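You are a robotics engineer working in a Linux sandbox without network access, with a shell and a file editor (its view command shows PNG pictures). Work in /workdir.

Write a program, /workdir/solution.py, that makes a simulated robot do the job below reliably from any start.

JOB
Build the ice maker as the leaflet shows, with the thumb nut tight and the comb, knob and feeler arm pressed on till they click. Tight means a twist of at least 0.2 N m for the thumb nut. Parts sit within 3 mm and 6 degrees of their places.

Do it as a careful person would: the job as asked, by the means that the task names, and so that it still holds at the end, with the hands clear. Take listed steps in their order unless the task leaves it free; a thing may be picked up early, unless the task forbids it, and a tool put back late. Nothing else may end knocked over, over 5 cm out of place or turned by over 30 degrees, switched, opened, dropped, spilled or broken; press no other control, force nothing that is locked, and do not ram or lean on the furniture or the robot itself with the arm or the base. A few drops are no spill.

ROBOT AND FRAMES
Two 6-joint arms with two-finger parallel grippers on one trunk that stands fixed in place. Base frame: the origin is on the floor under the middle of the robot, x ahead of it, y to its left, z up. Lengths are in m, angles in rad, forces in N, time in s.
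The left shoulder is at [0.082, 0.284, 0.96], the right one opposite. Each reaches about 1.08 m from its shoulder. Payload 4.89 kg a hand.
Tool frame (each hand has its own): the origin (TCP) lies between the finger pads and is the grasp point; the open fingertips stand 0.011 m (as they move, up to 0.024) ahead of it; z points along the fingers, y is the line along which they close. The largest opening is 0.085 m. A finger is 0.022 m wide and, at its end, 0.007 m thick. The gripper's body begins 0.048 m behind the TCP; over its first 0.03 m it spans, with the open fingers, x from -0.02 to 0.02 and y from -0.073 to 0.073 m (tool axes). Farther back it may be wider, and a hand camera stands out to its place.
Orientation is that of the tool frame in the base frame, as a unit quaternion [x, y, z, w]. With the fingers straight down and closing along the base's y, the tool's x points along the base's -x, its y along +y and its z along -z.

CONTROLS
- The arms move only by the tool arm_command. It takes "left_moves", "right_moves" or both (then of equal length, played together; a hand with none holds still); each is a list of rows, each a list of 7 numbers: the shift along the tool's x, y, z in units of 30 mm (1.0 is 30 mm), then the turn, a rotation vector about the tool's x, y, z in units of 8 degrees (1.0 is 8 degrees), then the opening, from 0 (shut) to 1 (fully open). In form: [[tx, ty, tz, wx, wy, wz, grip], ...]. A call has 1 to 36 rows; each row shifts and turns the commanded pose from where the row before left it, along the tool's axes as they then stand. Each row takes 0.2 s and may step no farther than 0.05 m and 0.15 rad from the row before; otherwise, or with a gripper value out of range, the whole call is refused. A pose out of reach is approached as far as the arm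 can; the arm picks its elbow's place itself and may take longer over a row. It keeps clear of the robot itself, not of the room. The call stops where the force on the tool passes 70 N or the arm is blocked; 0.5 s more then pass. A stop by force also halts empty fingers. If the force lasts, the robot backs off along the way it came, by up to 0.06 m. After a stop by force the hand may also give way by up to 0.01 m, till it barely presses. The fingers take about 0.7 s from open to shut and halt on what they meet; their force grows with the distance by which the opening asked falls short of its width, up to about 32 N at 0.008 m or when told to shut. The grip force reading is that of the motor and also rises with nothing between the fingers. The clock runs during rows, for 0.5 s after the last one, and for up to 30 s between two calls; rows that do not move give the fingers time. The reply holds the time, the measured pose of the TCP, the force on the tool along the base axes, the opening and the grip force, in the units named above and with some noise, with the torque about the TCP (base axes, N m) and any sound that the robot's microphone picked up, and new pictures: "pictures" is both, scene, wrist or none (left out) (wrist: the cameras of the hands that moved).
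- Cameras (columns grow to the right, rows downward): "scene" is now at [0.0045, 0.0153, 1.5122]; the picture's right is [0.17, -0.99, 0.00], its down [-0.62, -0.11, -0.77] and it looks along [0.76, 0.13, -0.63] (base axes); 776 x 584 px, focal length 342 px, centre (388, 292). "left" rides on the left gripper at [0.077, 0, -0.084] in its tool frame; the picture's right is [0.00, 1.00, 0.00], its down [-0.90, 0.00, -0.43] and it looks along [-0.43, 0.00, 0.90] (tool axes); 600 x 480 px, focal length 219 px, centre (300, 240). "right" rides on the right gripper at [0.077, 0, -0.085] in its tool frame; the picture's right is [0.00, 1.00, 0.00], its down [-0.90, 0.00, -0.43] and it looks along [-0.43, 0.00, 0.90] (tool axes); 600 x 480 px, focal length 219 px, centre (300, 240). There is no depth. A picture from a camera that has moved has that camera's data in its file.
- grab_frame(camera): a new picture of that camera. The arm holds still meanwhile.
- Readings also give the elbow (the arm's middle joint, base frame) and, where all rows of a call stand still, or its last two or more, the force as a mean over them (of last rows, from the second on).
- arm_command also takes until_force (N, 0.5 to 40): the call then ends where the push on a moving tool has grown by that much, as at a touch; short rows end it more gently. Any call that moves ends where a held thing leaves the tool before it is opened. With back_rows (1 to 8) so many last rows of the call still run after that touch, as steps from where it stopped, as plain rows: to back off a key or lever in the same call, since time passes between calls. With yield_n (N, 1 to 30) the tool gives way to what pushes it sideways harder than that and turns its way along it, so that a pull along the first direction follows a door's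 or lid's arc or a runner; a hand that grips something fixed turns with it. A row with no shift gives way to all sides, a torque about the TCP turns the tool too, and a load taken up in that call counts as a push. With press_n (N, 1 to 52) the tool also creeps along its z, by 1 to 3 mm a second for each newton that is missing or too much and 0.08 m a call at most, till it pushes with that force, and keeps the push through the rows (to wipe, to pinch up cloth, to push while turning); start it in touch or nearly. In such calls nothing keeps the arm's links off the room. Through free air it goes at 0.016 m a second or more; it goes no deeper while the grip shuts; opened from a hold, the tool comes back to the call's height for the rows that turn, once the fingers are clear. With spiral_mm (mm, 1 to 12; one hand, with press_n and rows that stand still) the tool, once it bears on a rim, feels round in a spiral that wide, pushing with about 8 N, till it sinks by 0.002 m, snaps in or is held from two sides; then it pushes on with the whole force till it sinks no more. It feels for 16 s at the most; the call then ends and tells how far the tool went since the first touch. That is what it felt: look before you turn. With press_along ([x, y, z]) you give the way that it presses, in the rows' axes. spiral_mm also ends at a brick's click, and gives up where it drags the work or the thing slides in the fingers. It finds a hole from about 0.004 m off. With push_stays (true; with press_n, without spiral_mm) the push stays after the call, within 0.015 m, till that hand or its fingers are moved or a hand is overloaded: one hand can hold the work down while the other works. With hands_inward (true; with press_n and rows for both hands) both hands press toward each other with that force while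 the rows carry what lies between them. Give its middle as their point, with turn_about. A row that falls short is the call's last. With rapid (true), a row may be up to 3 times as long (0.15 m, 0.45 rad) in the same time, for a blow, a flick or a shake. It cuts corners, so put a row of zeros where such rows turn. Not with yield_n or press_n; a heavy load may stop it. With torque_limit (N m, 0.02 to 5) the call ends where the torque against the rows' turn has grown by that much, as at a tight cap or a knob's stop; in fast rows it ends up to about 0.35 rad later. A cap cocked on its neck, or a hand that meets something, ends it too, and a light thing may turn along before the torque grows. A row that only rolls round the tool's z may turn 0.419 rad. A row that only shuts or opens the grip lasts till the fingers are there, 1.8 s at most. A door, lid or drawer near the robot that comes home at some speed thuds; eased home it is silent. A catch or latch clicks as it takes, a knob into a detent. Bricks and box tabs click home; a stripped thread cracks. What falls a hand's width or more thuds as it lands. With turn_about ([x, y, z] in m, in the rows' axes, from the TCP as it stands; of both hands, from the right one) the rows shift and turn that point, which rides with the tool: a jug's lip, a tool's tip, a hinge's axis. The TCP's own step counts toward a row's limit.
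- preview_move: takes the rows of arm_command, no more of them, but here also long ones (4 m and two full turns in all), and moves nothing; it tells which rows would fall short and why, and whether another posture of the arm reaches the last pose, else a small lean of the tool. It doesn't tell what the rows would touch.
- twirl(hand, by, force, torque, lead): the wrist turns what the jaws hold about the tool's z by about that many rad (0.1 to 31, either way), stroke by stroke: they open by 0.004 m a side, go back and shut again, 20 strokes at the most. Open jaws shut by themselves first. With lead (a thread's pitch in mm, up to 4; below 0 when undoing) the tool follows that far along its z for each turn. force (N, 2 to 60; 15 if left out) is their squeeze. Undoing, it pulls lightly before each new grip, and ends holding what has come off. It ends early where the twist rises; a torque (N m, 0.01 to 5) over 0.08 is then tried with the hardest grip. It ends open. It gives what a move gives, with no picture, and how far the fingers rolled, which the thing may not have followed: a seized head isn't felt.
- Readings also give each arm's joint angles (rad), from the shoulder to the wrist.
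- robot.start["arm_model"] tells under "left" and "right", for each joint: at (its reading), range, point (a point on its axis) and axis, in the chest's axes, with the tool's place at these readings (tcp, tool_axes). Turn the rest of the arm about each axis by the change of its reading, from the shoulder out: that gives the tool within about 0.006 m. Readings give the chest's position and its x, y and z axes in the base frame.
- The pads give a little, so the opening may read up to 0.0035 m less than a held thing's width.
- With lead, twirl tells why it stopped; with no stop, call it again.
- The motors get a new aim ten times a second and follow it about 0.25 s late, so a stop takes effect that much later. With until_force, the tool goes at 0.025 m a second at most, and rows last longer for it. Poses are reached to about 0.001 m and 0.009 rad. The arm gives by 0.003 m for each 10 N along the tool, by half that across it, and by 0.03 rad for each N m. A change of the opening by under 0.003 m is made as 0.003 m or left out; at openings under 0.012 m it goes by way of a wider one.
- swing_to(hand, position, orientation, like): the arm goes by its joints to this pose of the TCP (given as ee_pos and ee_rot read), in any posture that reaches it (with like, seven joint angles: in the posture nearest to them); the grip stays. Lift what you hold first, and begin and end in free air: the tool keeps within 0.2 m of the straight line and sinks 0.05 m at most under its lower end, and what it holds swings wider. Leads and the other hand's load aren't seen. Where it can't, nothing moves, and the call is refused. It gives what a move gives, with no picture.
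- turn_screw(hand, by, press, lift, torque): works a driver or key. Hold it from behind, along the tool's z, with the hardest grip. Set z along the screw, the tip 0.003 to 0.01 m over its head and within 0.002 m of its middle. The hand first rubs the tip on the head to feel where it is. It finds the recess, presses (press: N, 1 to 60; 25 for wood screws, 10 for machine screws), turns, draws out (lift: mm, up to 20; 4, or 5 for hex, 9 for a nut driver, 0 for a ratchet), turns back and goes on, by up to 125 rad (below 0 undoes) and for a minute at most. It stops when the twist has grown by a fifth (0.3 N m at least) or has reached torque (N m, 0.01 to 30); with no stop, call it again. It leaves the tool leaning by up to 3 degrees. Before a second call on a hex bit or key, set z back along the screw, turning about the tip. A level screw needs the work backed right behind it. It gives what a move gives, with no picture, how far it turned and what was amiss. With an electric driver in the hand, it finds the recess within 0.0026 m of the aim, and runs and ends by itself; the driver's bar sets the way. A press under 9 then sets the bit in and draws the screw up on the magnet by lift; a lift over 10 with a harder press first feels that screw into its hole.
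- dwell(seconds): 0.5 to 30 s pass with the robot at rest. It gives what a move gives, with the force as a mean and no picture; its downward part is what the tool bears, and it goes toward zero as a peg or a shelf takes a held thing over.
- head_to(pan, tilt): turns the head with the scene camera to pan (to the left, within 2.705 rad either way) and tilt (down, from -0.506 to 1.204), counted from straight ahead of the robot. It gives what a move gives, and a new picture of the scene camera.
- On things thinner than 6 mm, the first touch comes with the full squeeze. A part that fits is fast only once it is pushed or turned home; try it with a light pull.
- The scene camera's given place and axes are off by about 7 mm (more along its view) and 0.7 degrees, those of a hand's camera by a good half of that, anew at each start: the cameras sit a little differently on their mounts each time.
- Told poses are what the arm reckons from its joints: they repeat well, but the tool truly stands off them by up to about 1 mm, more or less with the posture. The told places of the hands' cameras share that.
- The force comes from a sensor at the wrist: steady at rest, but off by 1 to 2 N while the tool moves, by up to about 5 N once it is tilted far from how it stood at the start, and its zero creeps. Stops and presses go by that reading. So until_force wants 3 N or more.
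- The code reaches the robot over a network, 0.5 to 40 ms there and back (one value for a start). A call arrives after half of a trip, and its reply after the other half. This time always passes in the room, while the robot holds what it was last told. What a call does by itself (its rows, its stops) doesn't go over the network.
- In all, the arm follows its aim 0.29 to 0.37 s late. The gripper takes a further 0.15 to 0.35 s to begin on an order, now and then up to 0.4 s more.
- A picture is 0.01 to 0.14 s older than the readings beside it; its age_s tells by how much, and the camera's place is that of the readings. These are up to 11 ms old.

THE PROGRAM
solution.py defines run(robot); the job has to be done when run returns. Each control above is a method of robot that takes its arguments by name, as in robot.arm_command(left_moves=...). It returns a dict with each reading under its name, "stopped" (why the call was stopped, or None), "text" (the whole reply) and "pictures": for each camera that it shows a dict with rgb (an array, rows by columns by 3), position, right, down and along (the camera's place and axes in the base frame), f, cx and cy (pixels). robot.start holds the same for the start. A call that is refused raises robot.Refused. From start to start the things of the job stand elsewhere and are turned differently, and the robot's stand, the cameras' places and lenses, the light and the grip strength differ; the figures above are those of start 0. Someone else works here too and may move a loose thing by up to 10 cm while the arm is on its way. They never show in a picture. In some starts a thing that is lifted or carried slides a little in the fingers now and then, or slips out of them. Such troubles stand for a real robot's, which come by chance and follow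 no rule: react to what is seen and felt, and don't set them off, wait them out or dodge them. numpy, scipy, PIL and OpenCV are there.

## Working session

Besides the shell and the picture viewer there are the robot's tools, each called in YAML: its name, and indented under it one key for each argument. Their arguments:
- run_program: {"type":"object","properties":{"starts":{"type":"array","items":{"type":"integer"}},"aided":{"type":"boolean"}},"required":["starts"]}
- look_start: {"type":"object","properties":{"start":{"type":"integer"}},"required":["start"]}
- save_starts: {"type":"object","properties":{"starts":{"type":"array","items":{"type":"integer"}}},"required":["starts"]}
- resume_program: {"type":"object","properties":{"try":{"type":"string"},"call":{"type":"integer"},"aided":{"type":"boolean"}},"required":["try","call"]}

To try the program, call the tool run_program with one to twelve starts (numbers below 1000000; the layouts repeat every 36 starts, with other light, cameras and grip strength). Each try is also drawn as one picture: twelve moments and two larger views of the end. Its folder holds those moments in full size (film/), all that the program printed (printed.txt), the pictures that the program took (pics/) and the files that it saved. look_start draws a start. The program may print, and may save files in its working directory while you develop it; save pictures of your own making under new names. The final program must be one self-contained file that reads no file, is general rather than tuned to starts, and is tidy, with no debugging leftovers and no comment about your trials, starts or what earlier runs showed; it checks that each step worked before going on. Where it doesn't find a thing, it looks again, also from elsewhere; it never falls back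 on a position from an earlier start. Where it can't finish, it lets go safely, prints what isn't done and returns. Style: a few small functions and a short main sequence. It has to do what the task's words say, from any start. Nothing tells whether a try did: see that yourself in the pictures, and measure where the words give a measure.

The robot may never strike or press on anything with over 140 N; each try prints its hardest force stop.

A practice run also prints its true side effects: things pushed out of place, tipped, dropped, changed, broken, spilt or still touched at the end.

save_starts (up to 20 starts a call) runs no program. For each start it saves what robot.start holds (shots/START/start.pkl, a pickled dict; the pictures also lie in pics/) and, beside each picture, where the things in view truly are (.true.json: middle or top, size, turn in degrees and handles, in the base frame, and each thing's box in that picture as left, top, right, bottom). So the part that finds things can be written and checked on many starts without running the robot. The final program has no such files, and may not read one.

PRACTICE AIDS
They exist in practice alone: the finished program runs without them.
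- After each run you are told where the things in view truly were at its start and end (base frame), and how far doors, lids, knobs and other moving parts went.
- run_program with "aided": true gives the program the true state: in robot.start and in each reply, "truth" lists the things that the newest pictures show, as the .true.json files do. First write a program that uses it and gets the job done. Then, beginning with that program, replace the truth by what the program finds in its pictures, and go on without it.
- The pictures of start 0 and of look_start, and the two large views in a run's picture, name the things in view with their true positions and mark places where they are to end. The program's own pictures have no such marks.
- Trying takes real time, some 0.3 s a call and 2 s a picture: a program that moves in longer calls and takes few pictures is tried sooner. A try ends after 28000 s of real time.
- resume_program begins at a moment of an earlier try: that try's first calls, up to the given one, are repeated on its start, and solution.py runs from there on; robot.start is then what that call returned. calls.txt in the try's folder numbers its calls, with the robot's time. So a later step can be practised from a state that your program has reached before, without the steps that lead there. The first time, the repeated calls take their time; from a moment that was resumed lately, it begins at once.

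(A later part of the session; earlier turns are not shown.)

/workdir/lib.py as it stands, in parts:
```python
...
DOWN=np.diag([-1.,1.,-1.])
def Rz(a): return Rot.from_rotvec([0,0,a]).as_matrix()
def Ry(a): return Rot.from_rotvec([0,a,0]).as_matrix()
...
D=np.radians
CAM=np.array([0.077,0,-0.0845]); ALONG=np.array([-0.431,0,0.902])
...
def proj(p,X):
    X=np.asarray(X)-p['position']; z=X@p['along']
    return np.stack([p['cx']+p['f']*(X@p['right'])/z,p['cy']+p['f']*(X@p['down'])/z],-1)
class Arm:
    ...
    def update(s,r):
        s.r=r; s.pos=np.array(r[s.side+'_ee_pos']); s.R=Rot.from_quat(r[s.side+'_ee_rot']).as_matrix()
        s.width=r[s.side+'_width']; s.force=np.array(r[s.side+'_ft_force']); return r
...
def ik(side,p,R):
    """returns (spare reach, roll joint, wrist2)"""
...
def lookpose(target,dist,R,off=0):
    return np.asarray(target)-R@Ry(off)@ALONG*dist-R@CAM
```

View /workdir/v/s1.jpg

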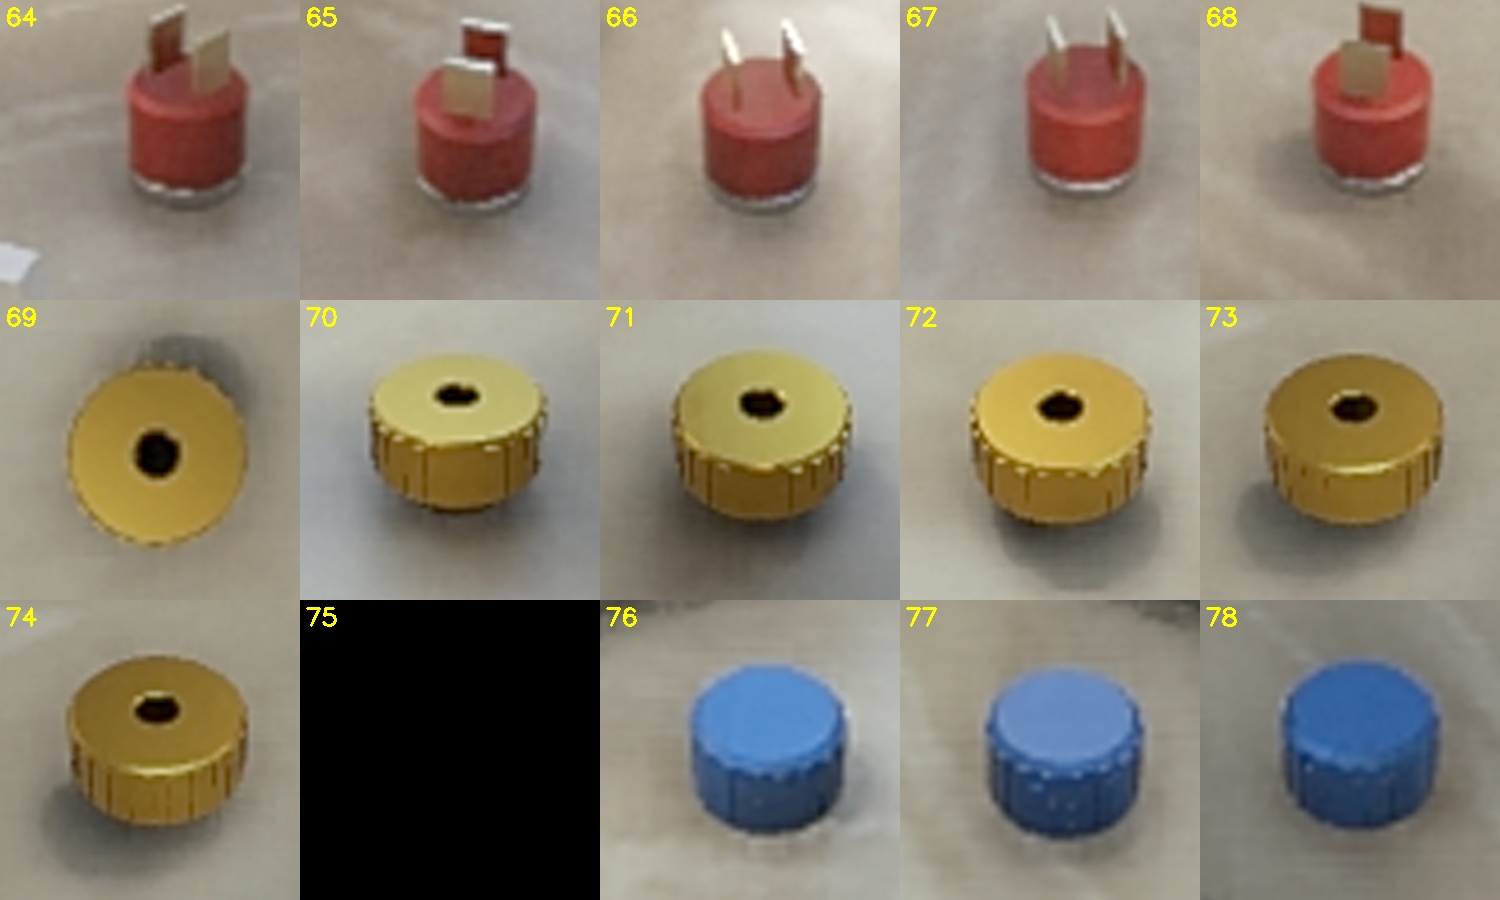

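View /workdir/v/s2.jpg

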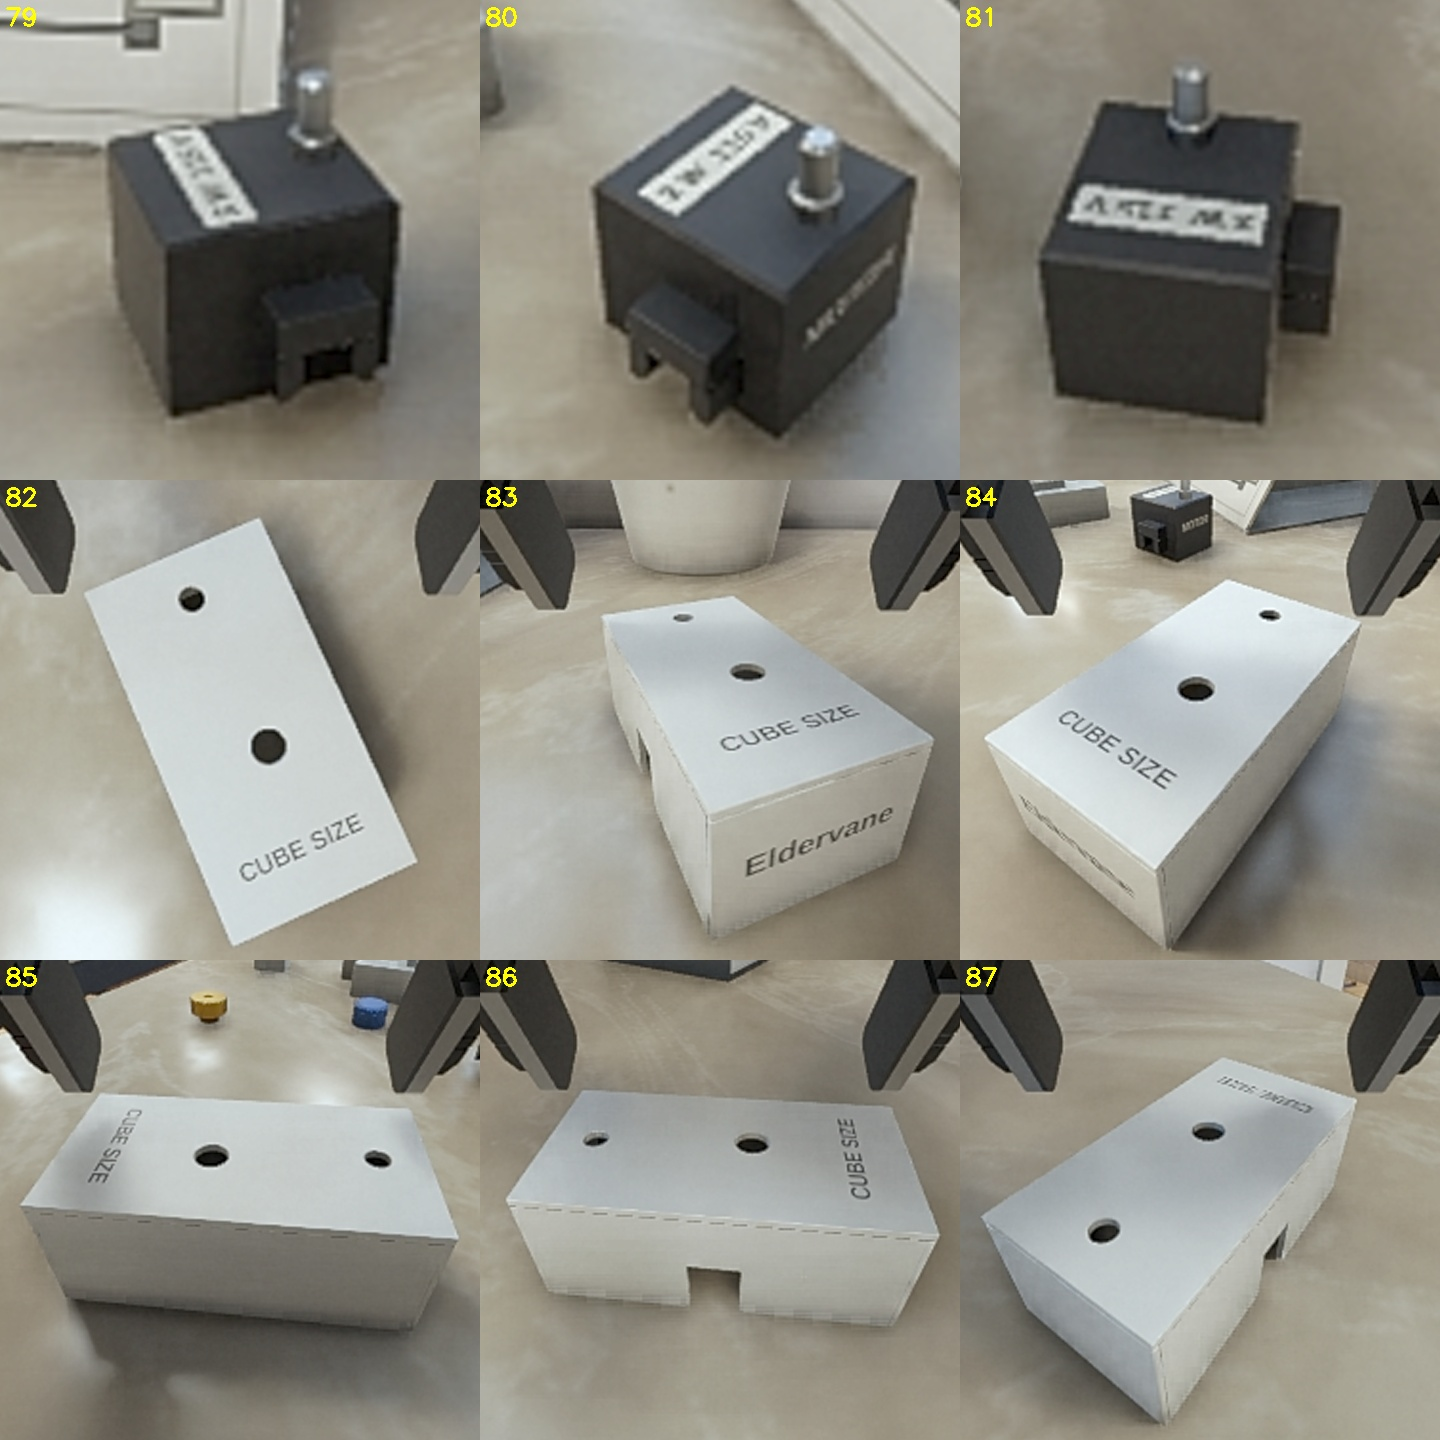

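View /workdir/v/s3.jpg

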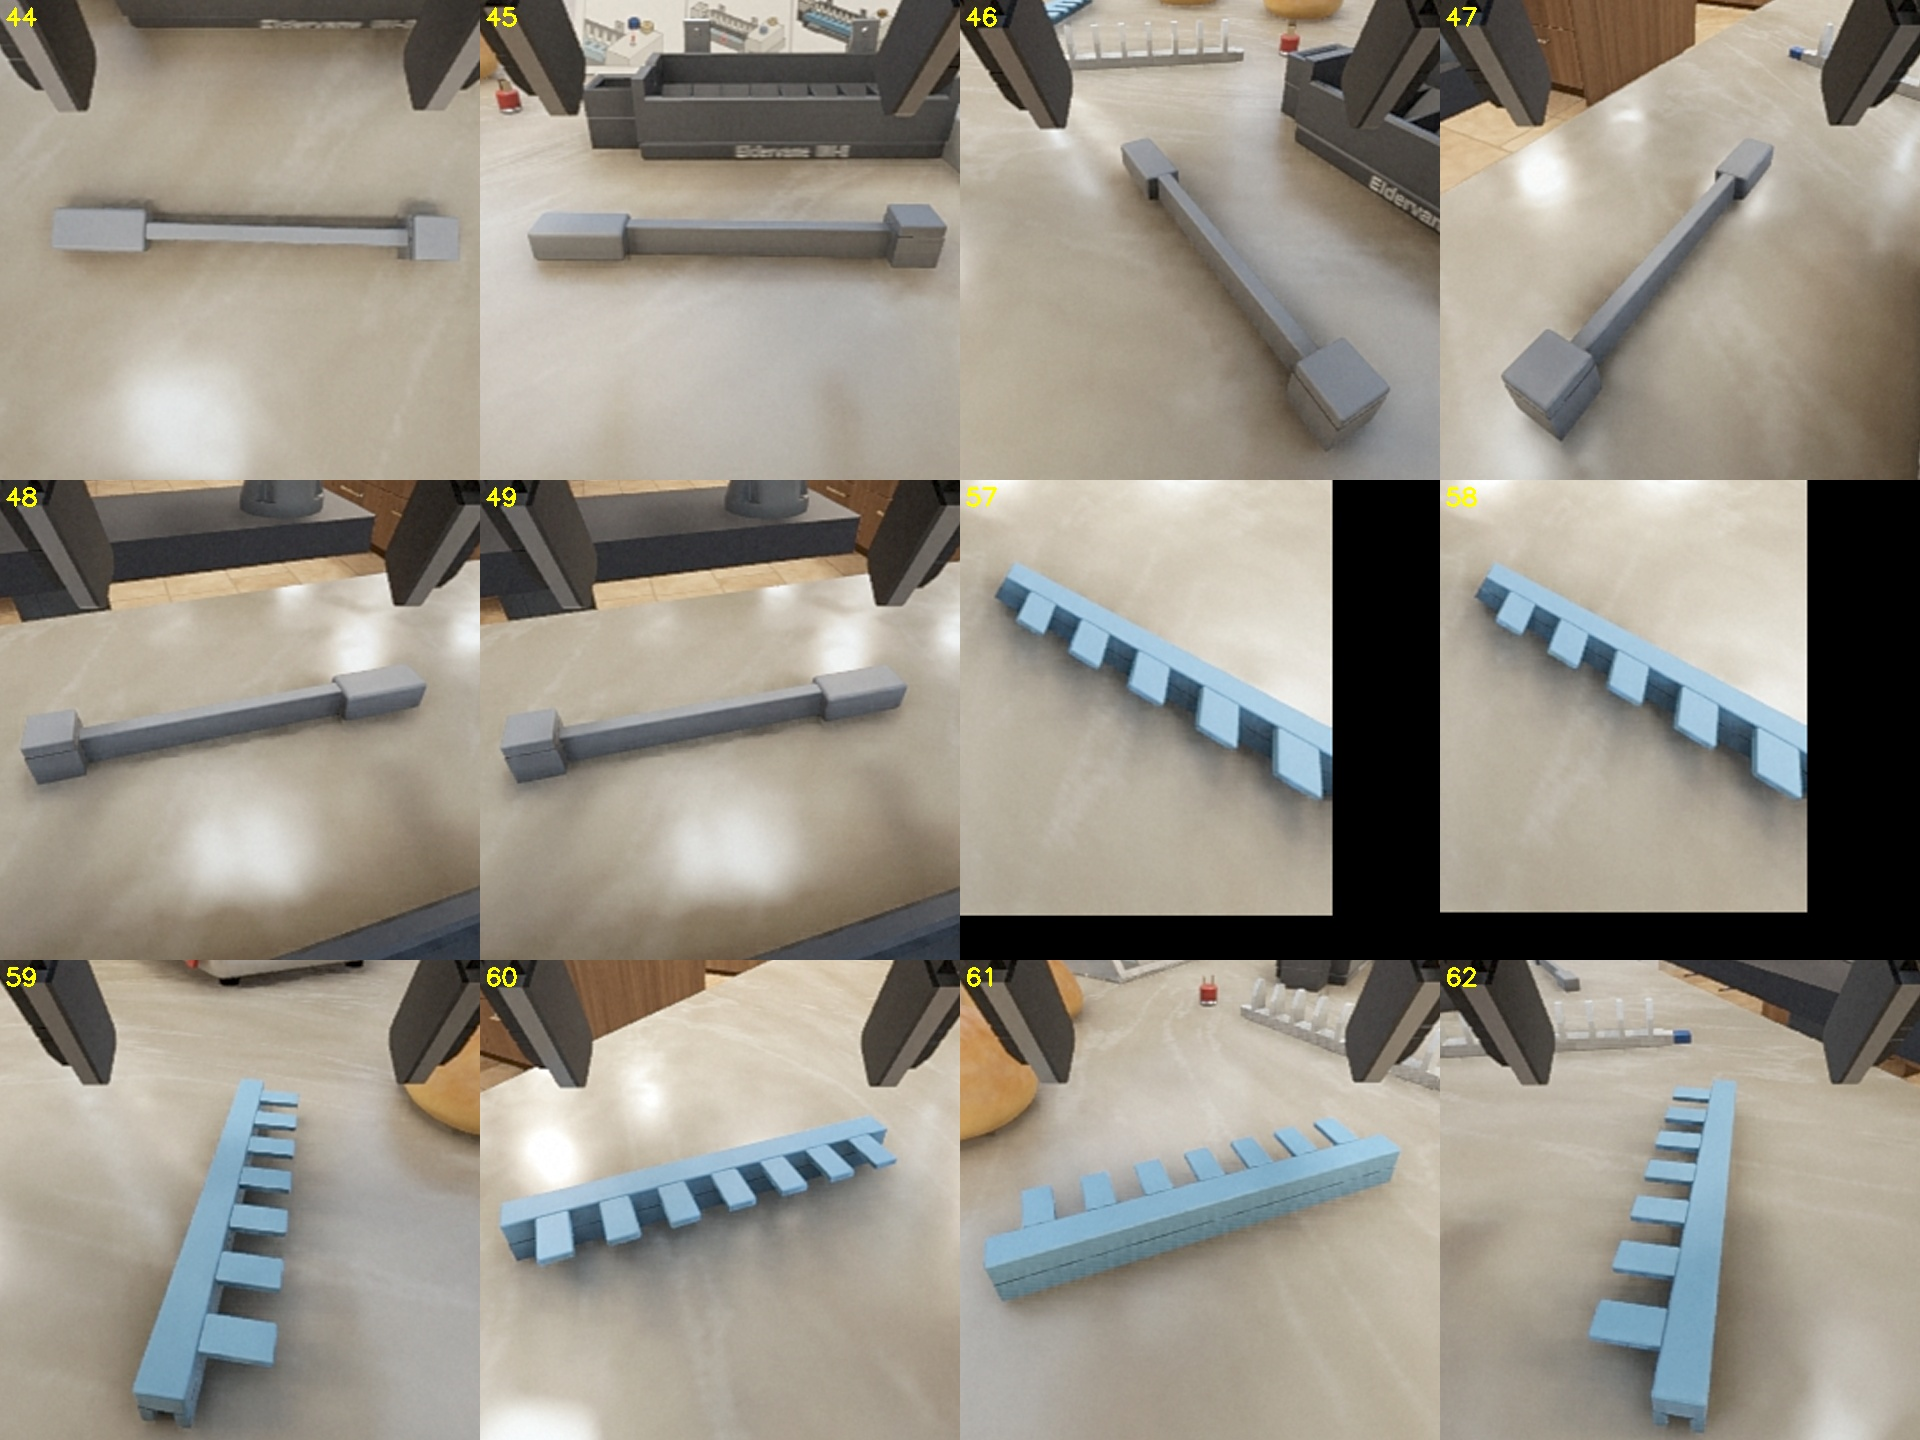

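```bash
cd /workdir; cat > ba.py <<'EOF'
from lib import *
from scipy.optimize import least_squares
import sys
def camR(p): return np.stack([p['right'],p['down'],p['along']],1)
def ortho(R): u,_,v=np.linalg.svd(R); return u@v
def calib(P,free=True,verbose=True):
    sift=cv2.SIFT_create(contrastThreshold=0.01)
    med=np.percentile(np.stack([p['rgb'].mean(2) for p in P]),80,axis=0)
    mask=cv2.erode((med>95).astype(np.uint8),np.ones((15,15)))
    F=[]
    for p in P:
        k,d=sift.detectAndCompute(cv2.cvtColor(p['rgb'],cv2.COLOR_RGB2GRAY),mask)
        F.append((np.array([x.pt for x in k])-0.25,d))
    Rs=np.array([ortho(camR(p)) for p in P]); Cs=np.array([p['position'] for p in P])
    M=[]; bf=cv2.BFMatcher()
    for i in range(len(P)):
        for j in range(i):
            if np.linalg.norm(Cs[i]-Cs[j])>0.25 or np.linalg.norm(Cs[i]-Cs[j])<0.01: continue
            for a,b in bf.knnMatch(F[i][1],F[j][1],k=2):
                if a.distance<0.65*b.distance: M.append([i,j,*F[i][0][a.queryIdx],*F[j][0][a.trainIdx]])
    M=np.array(M); I=M[:,0].astype(int); J=M[:,1].astype(int)
    def res(x,sel):
        dR=Rot.from_rotvec(x[3:6]).as_matrix(); f=P[0]['f']*(1+x[6])
        def rays(k,uv):
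            n=(uv-[299.5,239.5])/f; r2=(n**2).sum(1,keepdims=True); n=n*(1+x[7]*r2)
            d=np.c_[n,np.ones(len(n))]; d/=np.linalg.norm(d,axis=1,keepdims=True)
            return Cs[k]+Rs[k]@x[:3], np.einsum('nij,nj->ni',Rs[k]@dR,d)
        o1,d1=rays(I[sel],M[sel,2:4]); o2,d2=rays(J[sel],M[sel,4:6])
        b=o2-o1
        e=(np.cross(d1,d2)*b).sum(1)/np.sqrt((np.cross(b,d1)**2).sum(1)+(np.cross(b,d2)**2).sum(1))*219
        return np.r_[e,x[6:]*(1 if free else 1e5)]
    x=np.zeros(8); al=np.ones(len(M),bool)
    for th in [8,3,1.5,1]:
        sel=abs(res(x,al)[:-2])<th
        s=least_squares(res,x,args=(sel,),loss='cauchy',f_scale=th/4,x_scale=1e-3); x=s.x
    cov=np.linalg.inv(s.jac.T@s.jac)*np.var(s.fun)
    if verbose: print(len(M),sel.sum(),'rms',s.fun.std().round(3),'t mm',(x[:3]*1e3).round(2),'r deg',np.degrees(x[3:6]).round(3),'f,k',x[6:].round(5),'sd',(np.sqrt(np.diag(cov))*1e3).round(2))
    return x
if __name__=='__main__':
    P=pickle.load(open(sys.argv[1],'rb'))
    for side in ['left','right']:
        Q=[p for p in P if p['side']==side]
        A=np.array([np.r_[p['R'].T@(p['position']-p['tcp'])*1e3,Rot.from_matrix(p['R'].T@camR(p)).as_euler('zyx',degrees=True)] for p in Q]); print(np.median(A,0).round(3),A.std(0).round(3))
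        calib(Q); calib(Q,False)
EOF
time python3 ba.py runs/005_start0/P.pkl
```

```text
[ 7.6957e+01 -1.4100e-01 -8.4627e+01  9.0097e+01 -2.5487e+01  7.6000e-02] [0.544 0.577 0.245 0.053 0.062 0.071]
24219 11210 rms 0.291 t mm [ 2.95 -3.81 -0.28] r deg [-0.088 -0.119  0.156] f,k [ 0.00115 -0.00062] sd [0.03 0.04 0.09 0.17 0.1  0.1  0.42 0.22]
24219 11207 rms 0.29 t mm [ 2.96 -3.77  0.03] r deg [-0.079 -0.12   0.154] f,k [ 0. -0.] sd [0.03 0.04 0.04 0.13 0.1  0.1  0.   0.  ]
[ 7.6248e+01  5.6000e-02 -8.6022e+01  9.0077e+01 -2.5480e+01  8.6000e-02] [0.408 0.336 0.23  0.04  0.066 0.058]
1159 558 rms 0.268 t mm [-0.43  1.59 -2.41] r deg [ 0.158  0.488 -0.336] f,k [-0.00151 -0.00035] sd [0.1  0.13 0.26 0.62 0.49 0.29 1.35 0.73]
1159 558 rms 0.267 t mm [-0.5   1.58 -2.64] r deg [ 0.136  0.505 -0.34 ] f,k [-0. -0.] sd [0.09 0.13 0.14 0.53 0.43 0.28 0.   0.  ]
real	0m50.977s
user	1m28.146s
sys	0m2.237s
```

```bash
cd /workdir; cat > tri.py <<'EOF'
from lib import *
from ba import camR,ortho
P=pickle.load(open('runs/005_start0/P.pkl','rb'))
TH=pickle.load(open('layouts.pkl','rb'))[0]['things']
T={n:t['centre'] for n,t in TH.items()}
T.update(dict([('mold_end',[0.785,0.22,0.915]),('mold_mid',[0.785,0.13,0.915]),('mold_head',[0.77,0.02,0.92])]))
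H={'mold_end':.055,'mold_mid':.11,'mold_head':.08,'fill cup':.045,'feeler arm':.09,'ejector rake':.11,'stripper comb':.09,'mold thermostat':.02,'thumb nut':.022,'size knob':.022,'drive module':.04,'head cover':.075}
SZ={'mold thermostat':300,'thumb nut':300,'size knob':300,'drive module':480,'head cover':480,'feeler arm':480,'stripper comb':480}
CAL={'left':([2.96,-3.77,0.03],[-0.079,-0.12,0.154]),'right':([-0.5,1.58,-2.64],[0.136,0.505,-0.34])}
def cam(p):
    t,r=CAL[p['side']]; R=ortho(camR(p)); return p['position']+R@np.array(t)/1e3, R@Rot.from_rotvec(D(r)).as_matrix()
def rr(i,u,v):
    p=P[i]; n=p['name']; size=SZ.get(n,500); t=T[n]; u=size-1-u%size; v=size-1-v%size
    uv=proj(p,t); d=(np.array(t)-p['position'])@p['along']; k=size/2/(H[n]*p['f']/d)
    q=uv+(np.array([u,v])-size/2)/k; o,R=cam(p); d=R@np.r_[(q-[299.5,239.5])/p['f'],1]; return o,d/np.linalg.norm(d)
def tri(lbl,*obs,z=None):
    A=np.zeros((3,3)); b=np.zeros(3); rs=[rr(*o) for o in obs]
    for o,d in rs: M=np.eye(3)-np.outer(d,d); A+=M; b+=M@o
    if z is not None: A[2,2]+=1e4; b[2]+=1e4*(.885+z/1e3)
    X=np.linalg.solve(A,b); e=max(np.linalg.norm(np.cross(X-o,d)) for o,d in rs)
    n=P[obs[0][0]]['name']; c,yaw=(TH[n]['centre'],TH[n]['yaw']) if n in TH else ([.774,.1205],-90)
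    print(n,lbl,(Rz(-D(yaw))@(X-[c[0],c[1],.885])*1e3).round(1),'e',round(e*1e3,1))
if __name__=='__main__':
    tri('sock BL',(0,124,148),(7,1593,748),(2,1226,115))
    tri('sock FL',(0,111,317),(7,1722,862),(2,1102,193))
    tri('sock FR',(1,763,268),(7,1832,770))
    tri('sock inner floor BL',(0,146,194),(6,1141,705))
    tri('sock bottom FL',(1,620,400),(7,1725,950))
    tri('wall BL',(0,270,54),(7,1654,605),(2,1384,108))
    tri('wall FL',(0,271,400),(7,1918,785),(2,1122,292))
    tri('wall FR',(0,305,400),(2,1140,310),(1,806,283))
    tri('front wall top outer',(1,808,328),(2,1148,343),(4,83,743))
    tri('front wall top inner',(1,809,314),(4,101,743))
    tri('back wall inner top',(0,300,72),(1,795,111),(4,428,712))
    tri('slot bottom front',(4,242,750),(2,1275,252))
    tri('slot bottom back',(4,284,750),(2,1297,235))
    tri('slot top front',(4,233,707),(3,1731,268))
    tri('slot top back',(4,295,707),(3,1795,268))
    tri('div1 back',(4,428,853),(3,1900,357),(2,1440,243))
    tri('div1 front',(4,98,853),(3,1612,356),(2,1258,410))
    tri('div2 back',(4,447,946),(3,1905,445))
    tri('plate FR',(25,364,376),(26,882,350),(27,1243,402),(29,119,846))
    tri('plate BR',(25,342,86),(26,835,177),(27,1452,208),(29,497,846))
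    tri('plate BL',(25,188,86),(26,692,177),(27,1325,142))
    tri('frame FR',(25,335,257),(26,839,256),(27,1311,296),(29,247,813))
    tri('frame BL',(25,216,138),(26,716,193),(27,1305,172),(29,378,716))
    tri('ring c',(25,266,310),(26,767,289),(27,1213,288),(29,193,754))
    tri('stud top',(26,765,52),(27,1382,52),(29,464,620),(28,1982,241),(30,931,822))
    tri('stud shoulder',(26,765,103),(27,1374,104),(29,450,678))
    tri('peg top',(25,196,414),(26,689,345),(27,1086,297),(29,106,700),(28,1595,183))
    tri('block FR',(25,237,458),(26,737,418),(29,76,742))
    tri('block FL',(25,161,458),(26,641,418),(27,1046,322))
    tri('wall2 FR',(26,661,281),(27,1143,210),(29,191,657))
    tri('wall2 BR',(26,683,147),(27,1298,115),(29,410,657))
    tri('tab TL',(26,579,96),(27,1231,33)); tri('tab TR',(26,625,96),(27,1265,43))
    tri('top A',(37,203,120),(38,711,79),(42,874,598))
    tri('top C',(37,449,318),(38,950,154),(42,590,610))
    tri('spout tip top',(37,134,212),(38,641,146),(42,899,698))
    tri('spout tip top2',(37,156,307),(38,645,188),(42,826,745))
    tri('spout tip bot',(38,653,241),(42,826,792))
    tri('body bot',(38,927,307),(39,1278,392))
    tri('foot',(38,888,366),(39,1277,421))
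    tri('foot2',(38,772,383),(42,721,858))
    tri('blue tip top',(52,621,478),(53,1042,285))
    tri('blue start top',(52,652,428),(53,1072,280))
    tri('blade8 top',(52,677,315),(53,1096,232),(51,219,344))
    tri('blade7 top',(52,712,270),(53,1148,228),(51,239,296))
    tri('blade1 top',(54,442,856),(53,1430,199),(55,622,877))
    tri('end top',(54,462,940),(55,604,977))
    tri('end top c',(55,591,971),(54,471,932)); tri('bar end top',(55,603,940),(54,450,903))
    tri('top c1',(79,166,247),(80,593,187),(81,1279,276)); tri('top c2',(79,400,205),(80,783,300),(81,1298,122)); tri('top c3',(79,107,141),(80,732,87),(81,1040,258))
    tri('shaft top',(79,314,77),(80,819,138),(81,1190,72)); tri('collar',(79,313,140),(80,813,194),(81,1192,125))
    tri('fork top1',(79,275,320),(80,626,322),(81,1335,270)); tri('fork top2',(79,379,301),(80,703,369),(81,1341,207)); tri('fork bot',(79,278,403),(80,634,378))
    tri('stud hole',(82,191,599),(85,377,1159),(86,595,1139),(87,1103,1231)); tri('shaft hole',(82,268,746),(85,211,1155),(86,751,1142),(87,1208,1131))
    tri('corner',(82,416,860),(83,933,738),(84,1157,870)); tri('notch',(86,688,1267),(83,638,722))
    tri('hub a',(45,896,228),(46,1336,422)); tri('hub b',(45,946,228),(46,1389,386)); tri('pad a',(45,528,233),(44,53,248)); tri('pad b',(45,630,214),(44,146,209)); tri('bar',(45,630,230),(44,148,239))
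    tri('c1',(59,133,1386),(60,886,1130)); tri('c1',(59,133,1386),(60,503,1225)); tri('c2',(59,187,1397),(60,503,1225)); tri('tooth tip',(59,275,1357),(60,536,1256)); tri('tooth tip2',(59,277,1327),(60,572,1249)); tri('tooth root',(59,199,1343),(60,537,1219))
EOF
python3 tri.py
```

```text
mold_end sock BL [-130.5   29.8   35.3] e 0.1
mold_end sock FL [-130.3   -8.8   35.4] e 0.2
mold_end sock FR [-99.8  -8.8  35.2] e 0.0
mold_end sock inner floor BL [-127.7   25.    21.2] e 0.7
mold_end sock bottom FL [-130.3   -8.4    0.3] e 0.3
mold_end wall BL [-97.7  48.7  44.5] e 0.5
mold_end wall FL [-98.3 -27.1  45.5] e 0.4
mold_end wall FR [-92.6 -27.3  45.5] e 0.3
mold_end front wall top outer [-92.3 -26.8  35.3] e 0.4
mold_end front wall top inner [-91.9 -23.   35.5] e 0.4
mold_end back wall inner top [-91.4  43.4  45.3] e 0.4
mold_end slot bottom front [-91.6   6.5  34.2] e 0.1
mold_end slot bottom back [-93.4  15.3  31.5] e 0.2
mold_end slot top front [-92.4   4.5  46.3] e 0.2
mold_end slot top back [-92.3  17.1  46.3] e 0.0
mold_end div1 back [-72.6  42.5  23.9] e 1.5
mold_end div1 front [-71.7 -21.1  28. ] e 1.9
mold_end div2 back [-52.9  43.1  24.4] e 0.9
mold_head plate FR [133.  -44.4  24.8] e 1.1
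mold_head plate BR [133.9  64.7  25.1] e 0.6
mold_head plate BL [73.  66.1 24. ] e 0.4
mold_head frame FR [125.8  -7.8  30.8] e 0.8
mold_head frame BL [85.1 37.6 30.5] e 0.4
mold_head ring c [102.7 -25.5  30.8] e 0.5
mold_head stud top [102.9  48.2  81.4] e 0.5
mold_head stud shoulder [103.2  49.1  62.5] e 0.5
mold_head peg top [ 82.7 -56.2  36.4] e 0.6
mold_head block FR [ 93.9 -67.1  25. ] e 1.7
mold_head block FL [ 72.1 -67.1  24.2] e 0.8
mold_head wall2 FR [ 70.6 -27.6  41. ] e 5.2
mold_head wall2 BR [71.7 48.3 45.2] e 0.7
mold_head tab TL [34.1 49.3 65. ] e 0.2
mold_head tab TR [50.6 51.5 64.9] e 0.4
fill cup top A [11.  -6.1 55.8] e 11.2
fill cup top C [-32.1   4.8  36.1] e 17.1
fill cup spout tip top [21.9 -2.  43.5] e 5.1
fill cup spout tip top2 [19.1  2.9 33.9] e 6.2
fill cup spout tip bot [18.8 -2.6 22.6] e 1.4
fill cup body bot [-23.2  19.2  17.1] e 0.2
fill cup foot [-19.4  15.2   0.8] e 0.1
fill cup foot2 [ -5.1  -5.  -17.8] e 2.8
ejector rake blue tip top [90.7  2.7  6.2] e 0.6
ejector rake blue start top [79.   2.3  6.4] e 0.3
ejector rake blade8 top [54.9  0.3 25.9] e 10.9
ejector rake blade7 top [34.4  0.4 26.7] e 11.2
ejector rake blade1 top [-75.7   1.   31. ] e 0.5
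ejector rake end top [-91.    0.8   7.8] e 0.3
ejector rake end top c [-91.2   1.4  14.5] e 0.8
ejector rake bar end top [-84.8   1.5  18.4] e 1.5
drive module top c1 [-13.3  17.6  38.1] e 0.5
drive module top c2 [-12.8 -20.9  37. ] e 0.4
drive module top c3 [23.1 17.9 36.7] e 0.2
drive module shaft top [  5.2 -13.1  52.1] e 0.5
drive module collar [  4.9 -13.1  40.7] e 0.4
drive module fork top1 [-21.7   2.7  25.3] e 1.4
drive module fork top2 [-21.9 -13.6  25.3] e 0.6
drive module fork bot [-21.3   2.7   9.1] e 0.2
head cover stud hole [ 0.6 37.7 41.9] e 0.1
head cover shaft hole [ 3.8 -8.2 42.1] e 0.2
head cover corner [ 28.1 -51.7  41.8] e 0.2
head cover notch [-26.    6.5  22.6] e 0.9
feeler arm hub a [68.3  0.5  6.1] e 6.1
feeler arm hub b [77.7  3.8 14.1] e 5.2
feeler arm pad a [-70.9  -8.8  12.3] e 0.1
feeler arm pad b [-37.8   6.7  11.5] e 0.1
feeler arm bar [-35.9  -4.3  11.4] e 0.5
stripper comb c1 [ 69.8  52.5 101.2] e 52.8
stripper comb c1 [ 75.3 -13.8   9.6] e 3.3
stripper comb c2 [74.8 -2.2 16.3] e 0.5
stripper comb tooth tip [64.6 15.9 18.4] e 0.1
stripper comb tooth tip2 [55.7 15.4 16.1] e 0.6
stripper comb tooth root [64.1 -1.7 16.7] e 0.6
```

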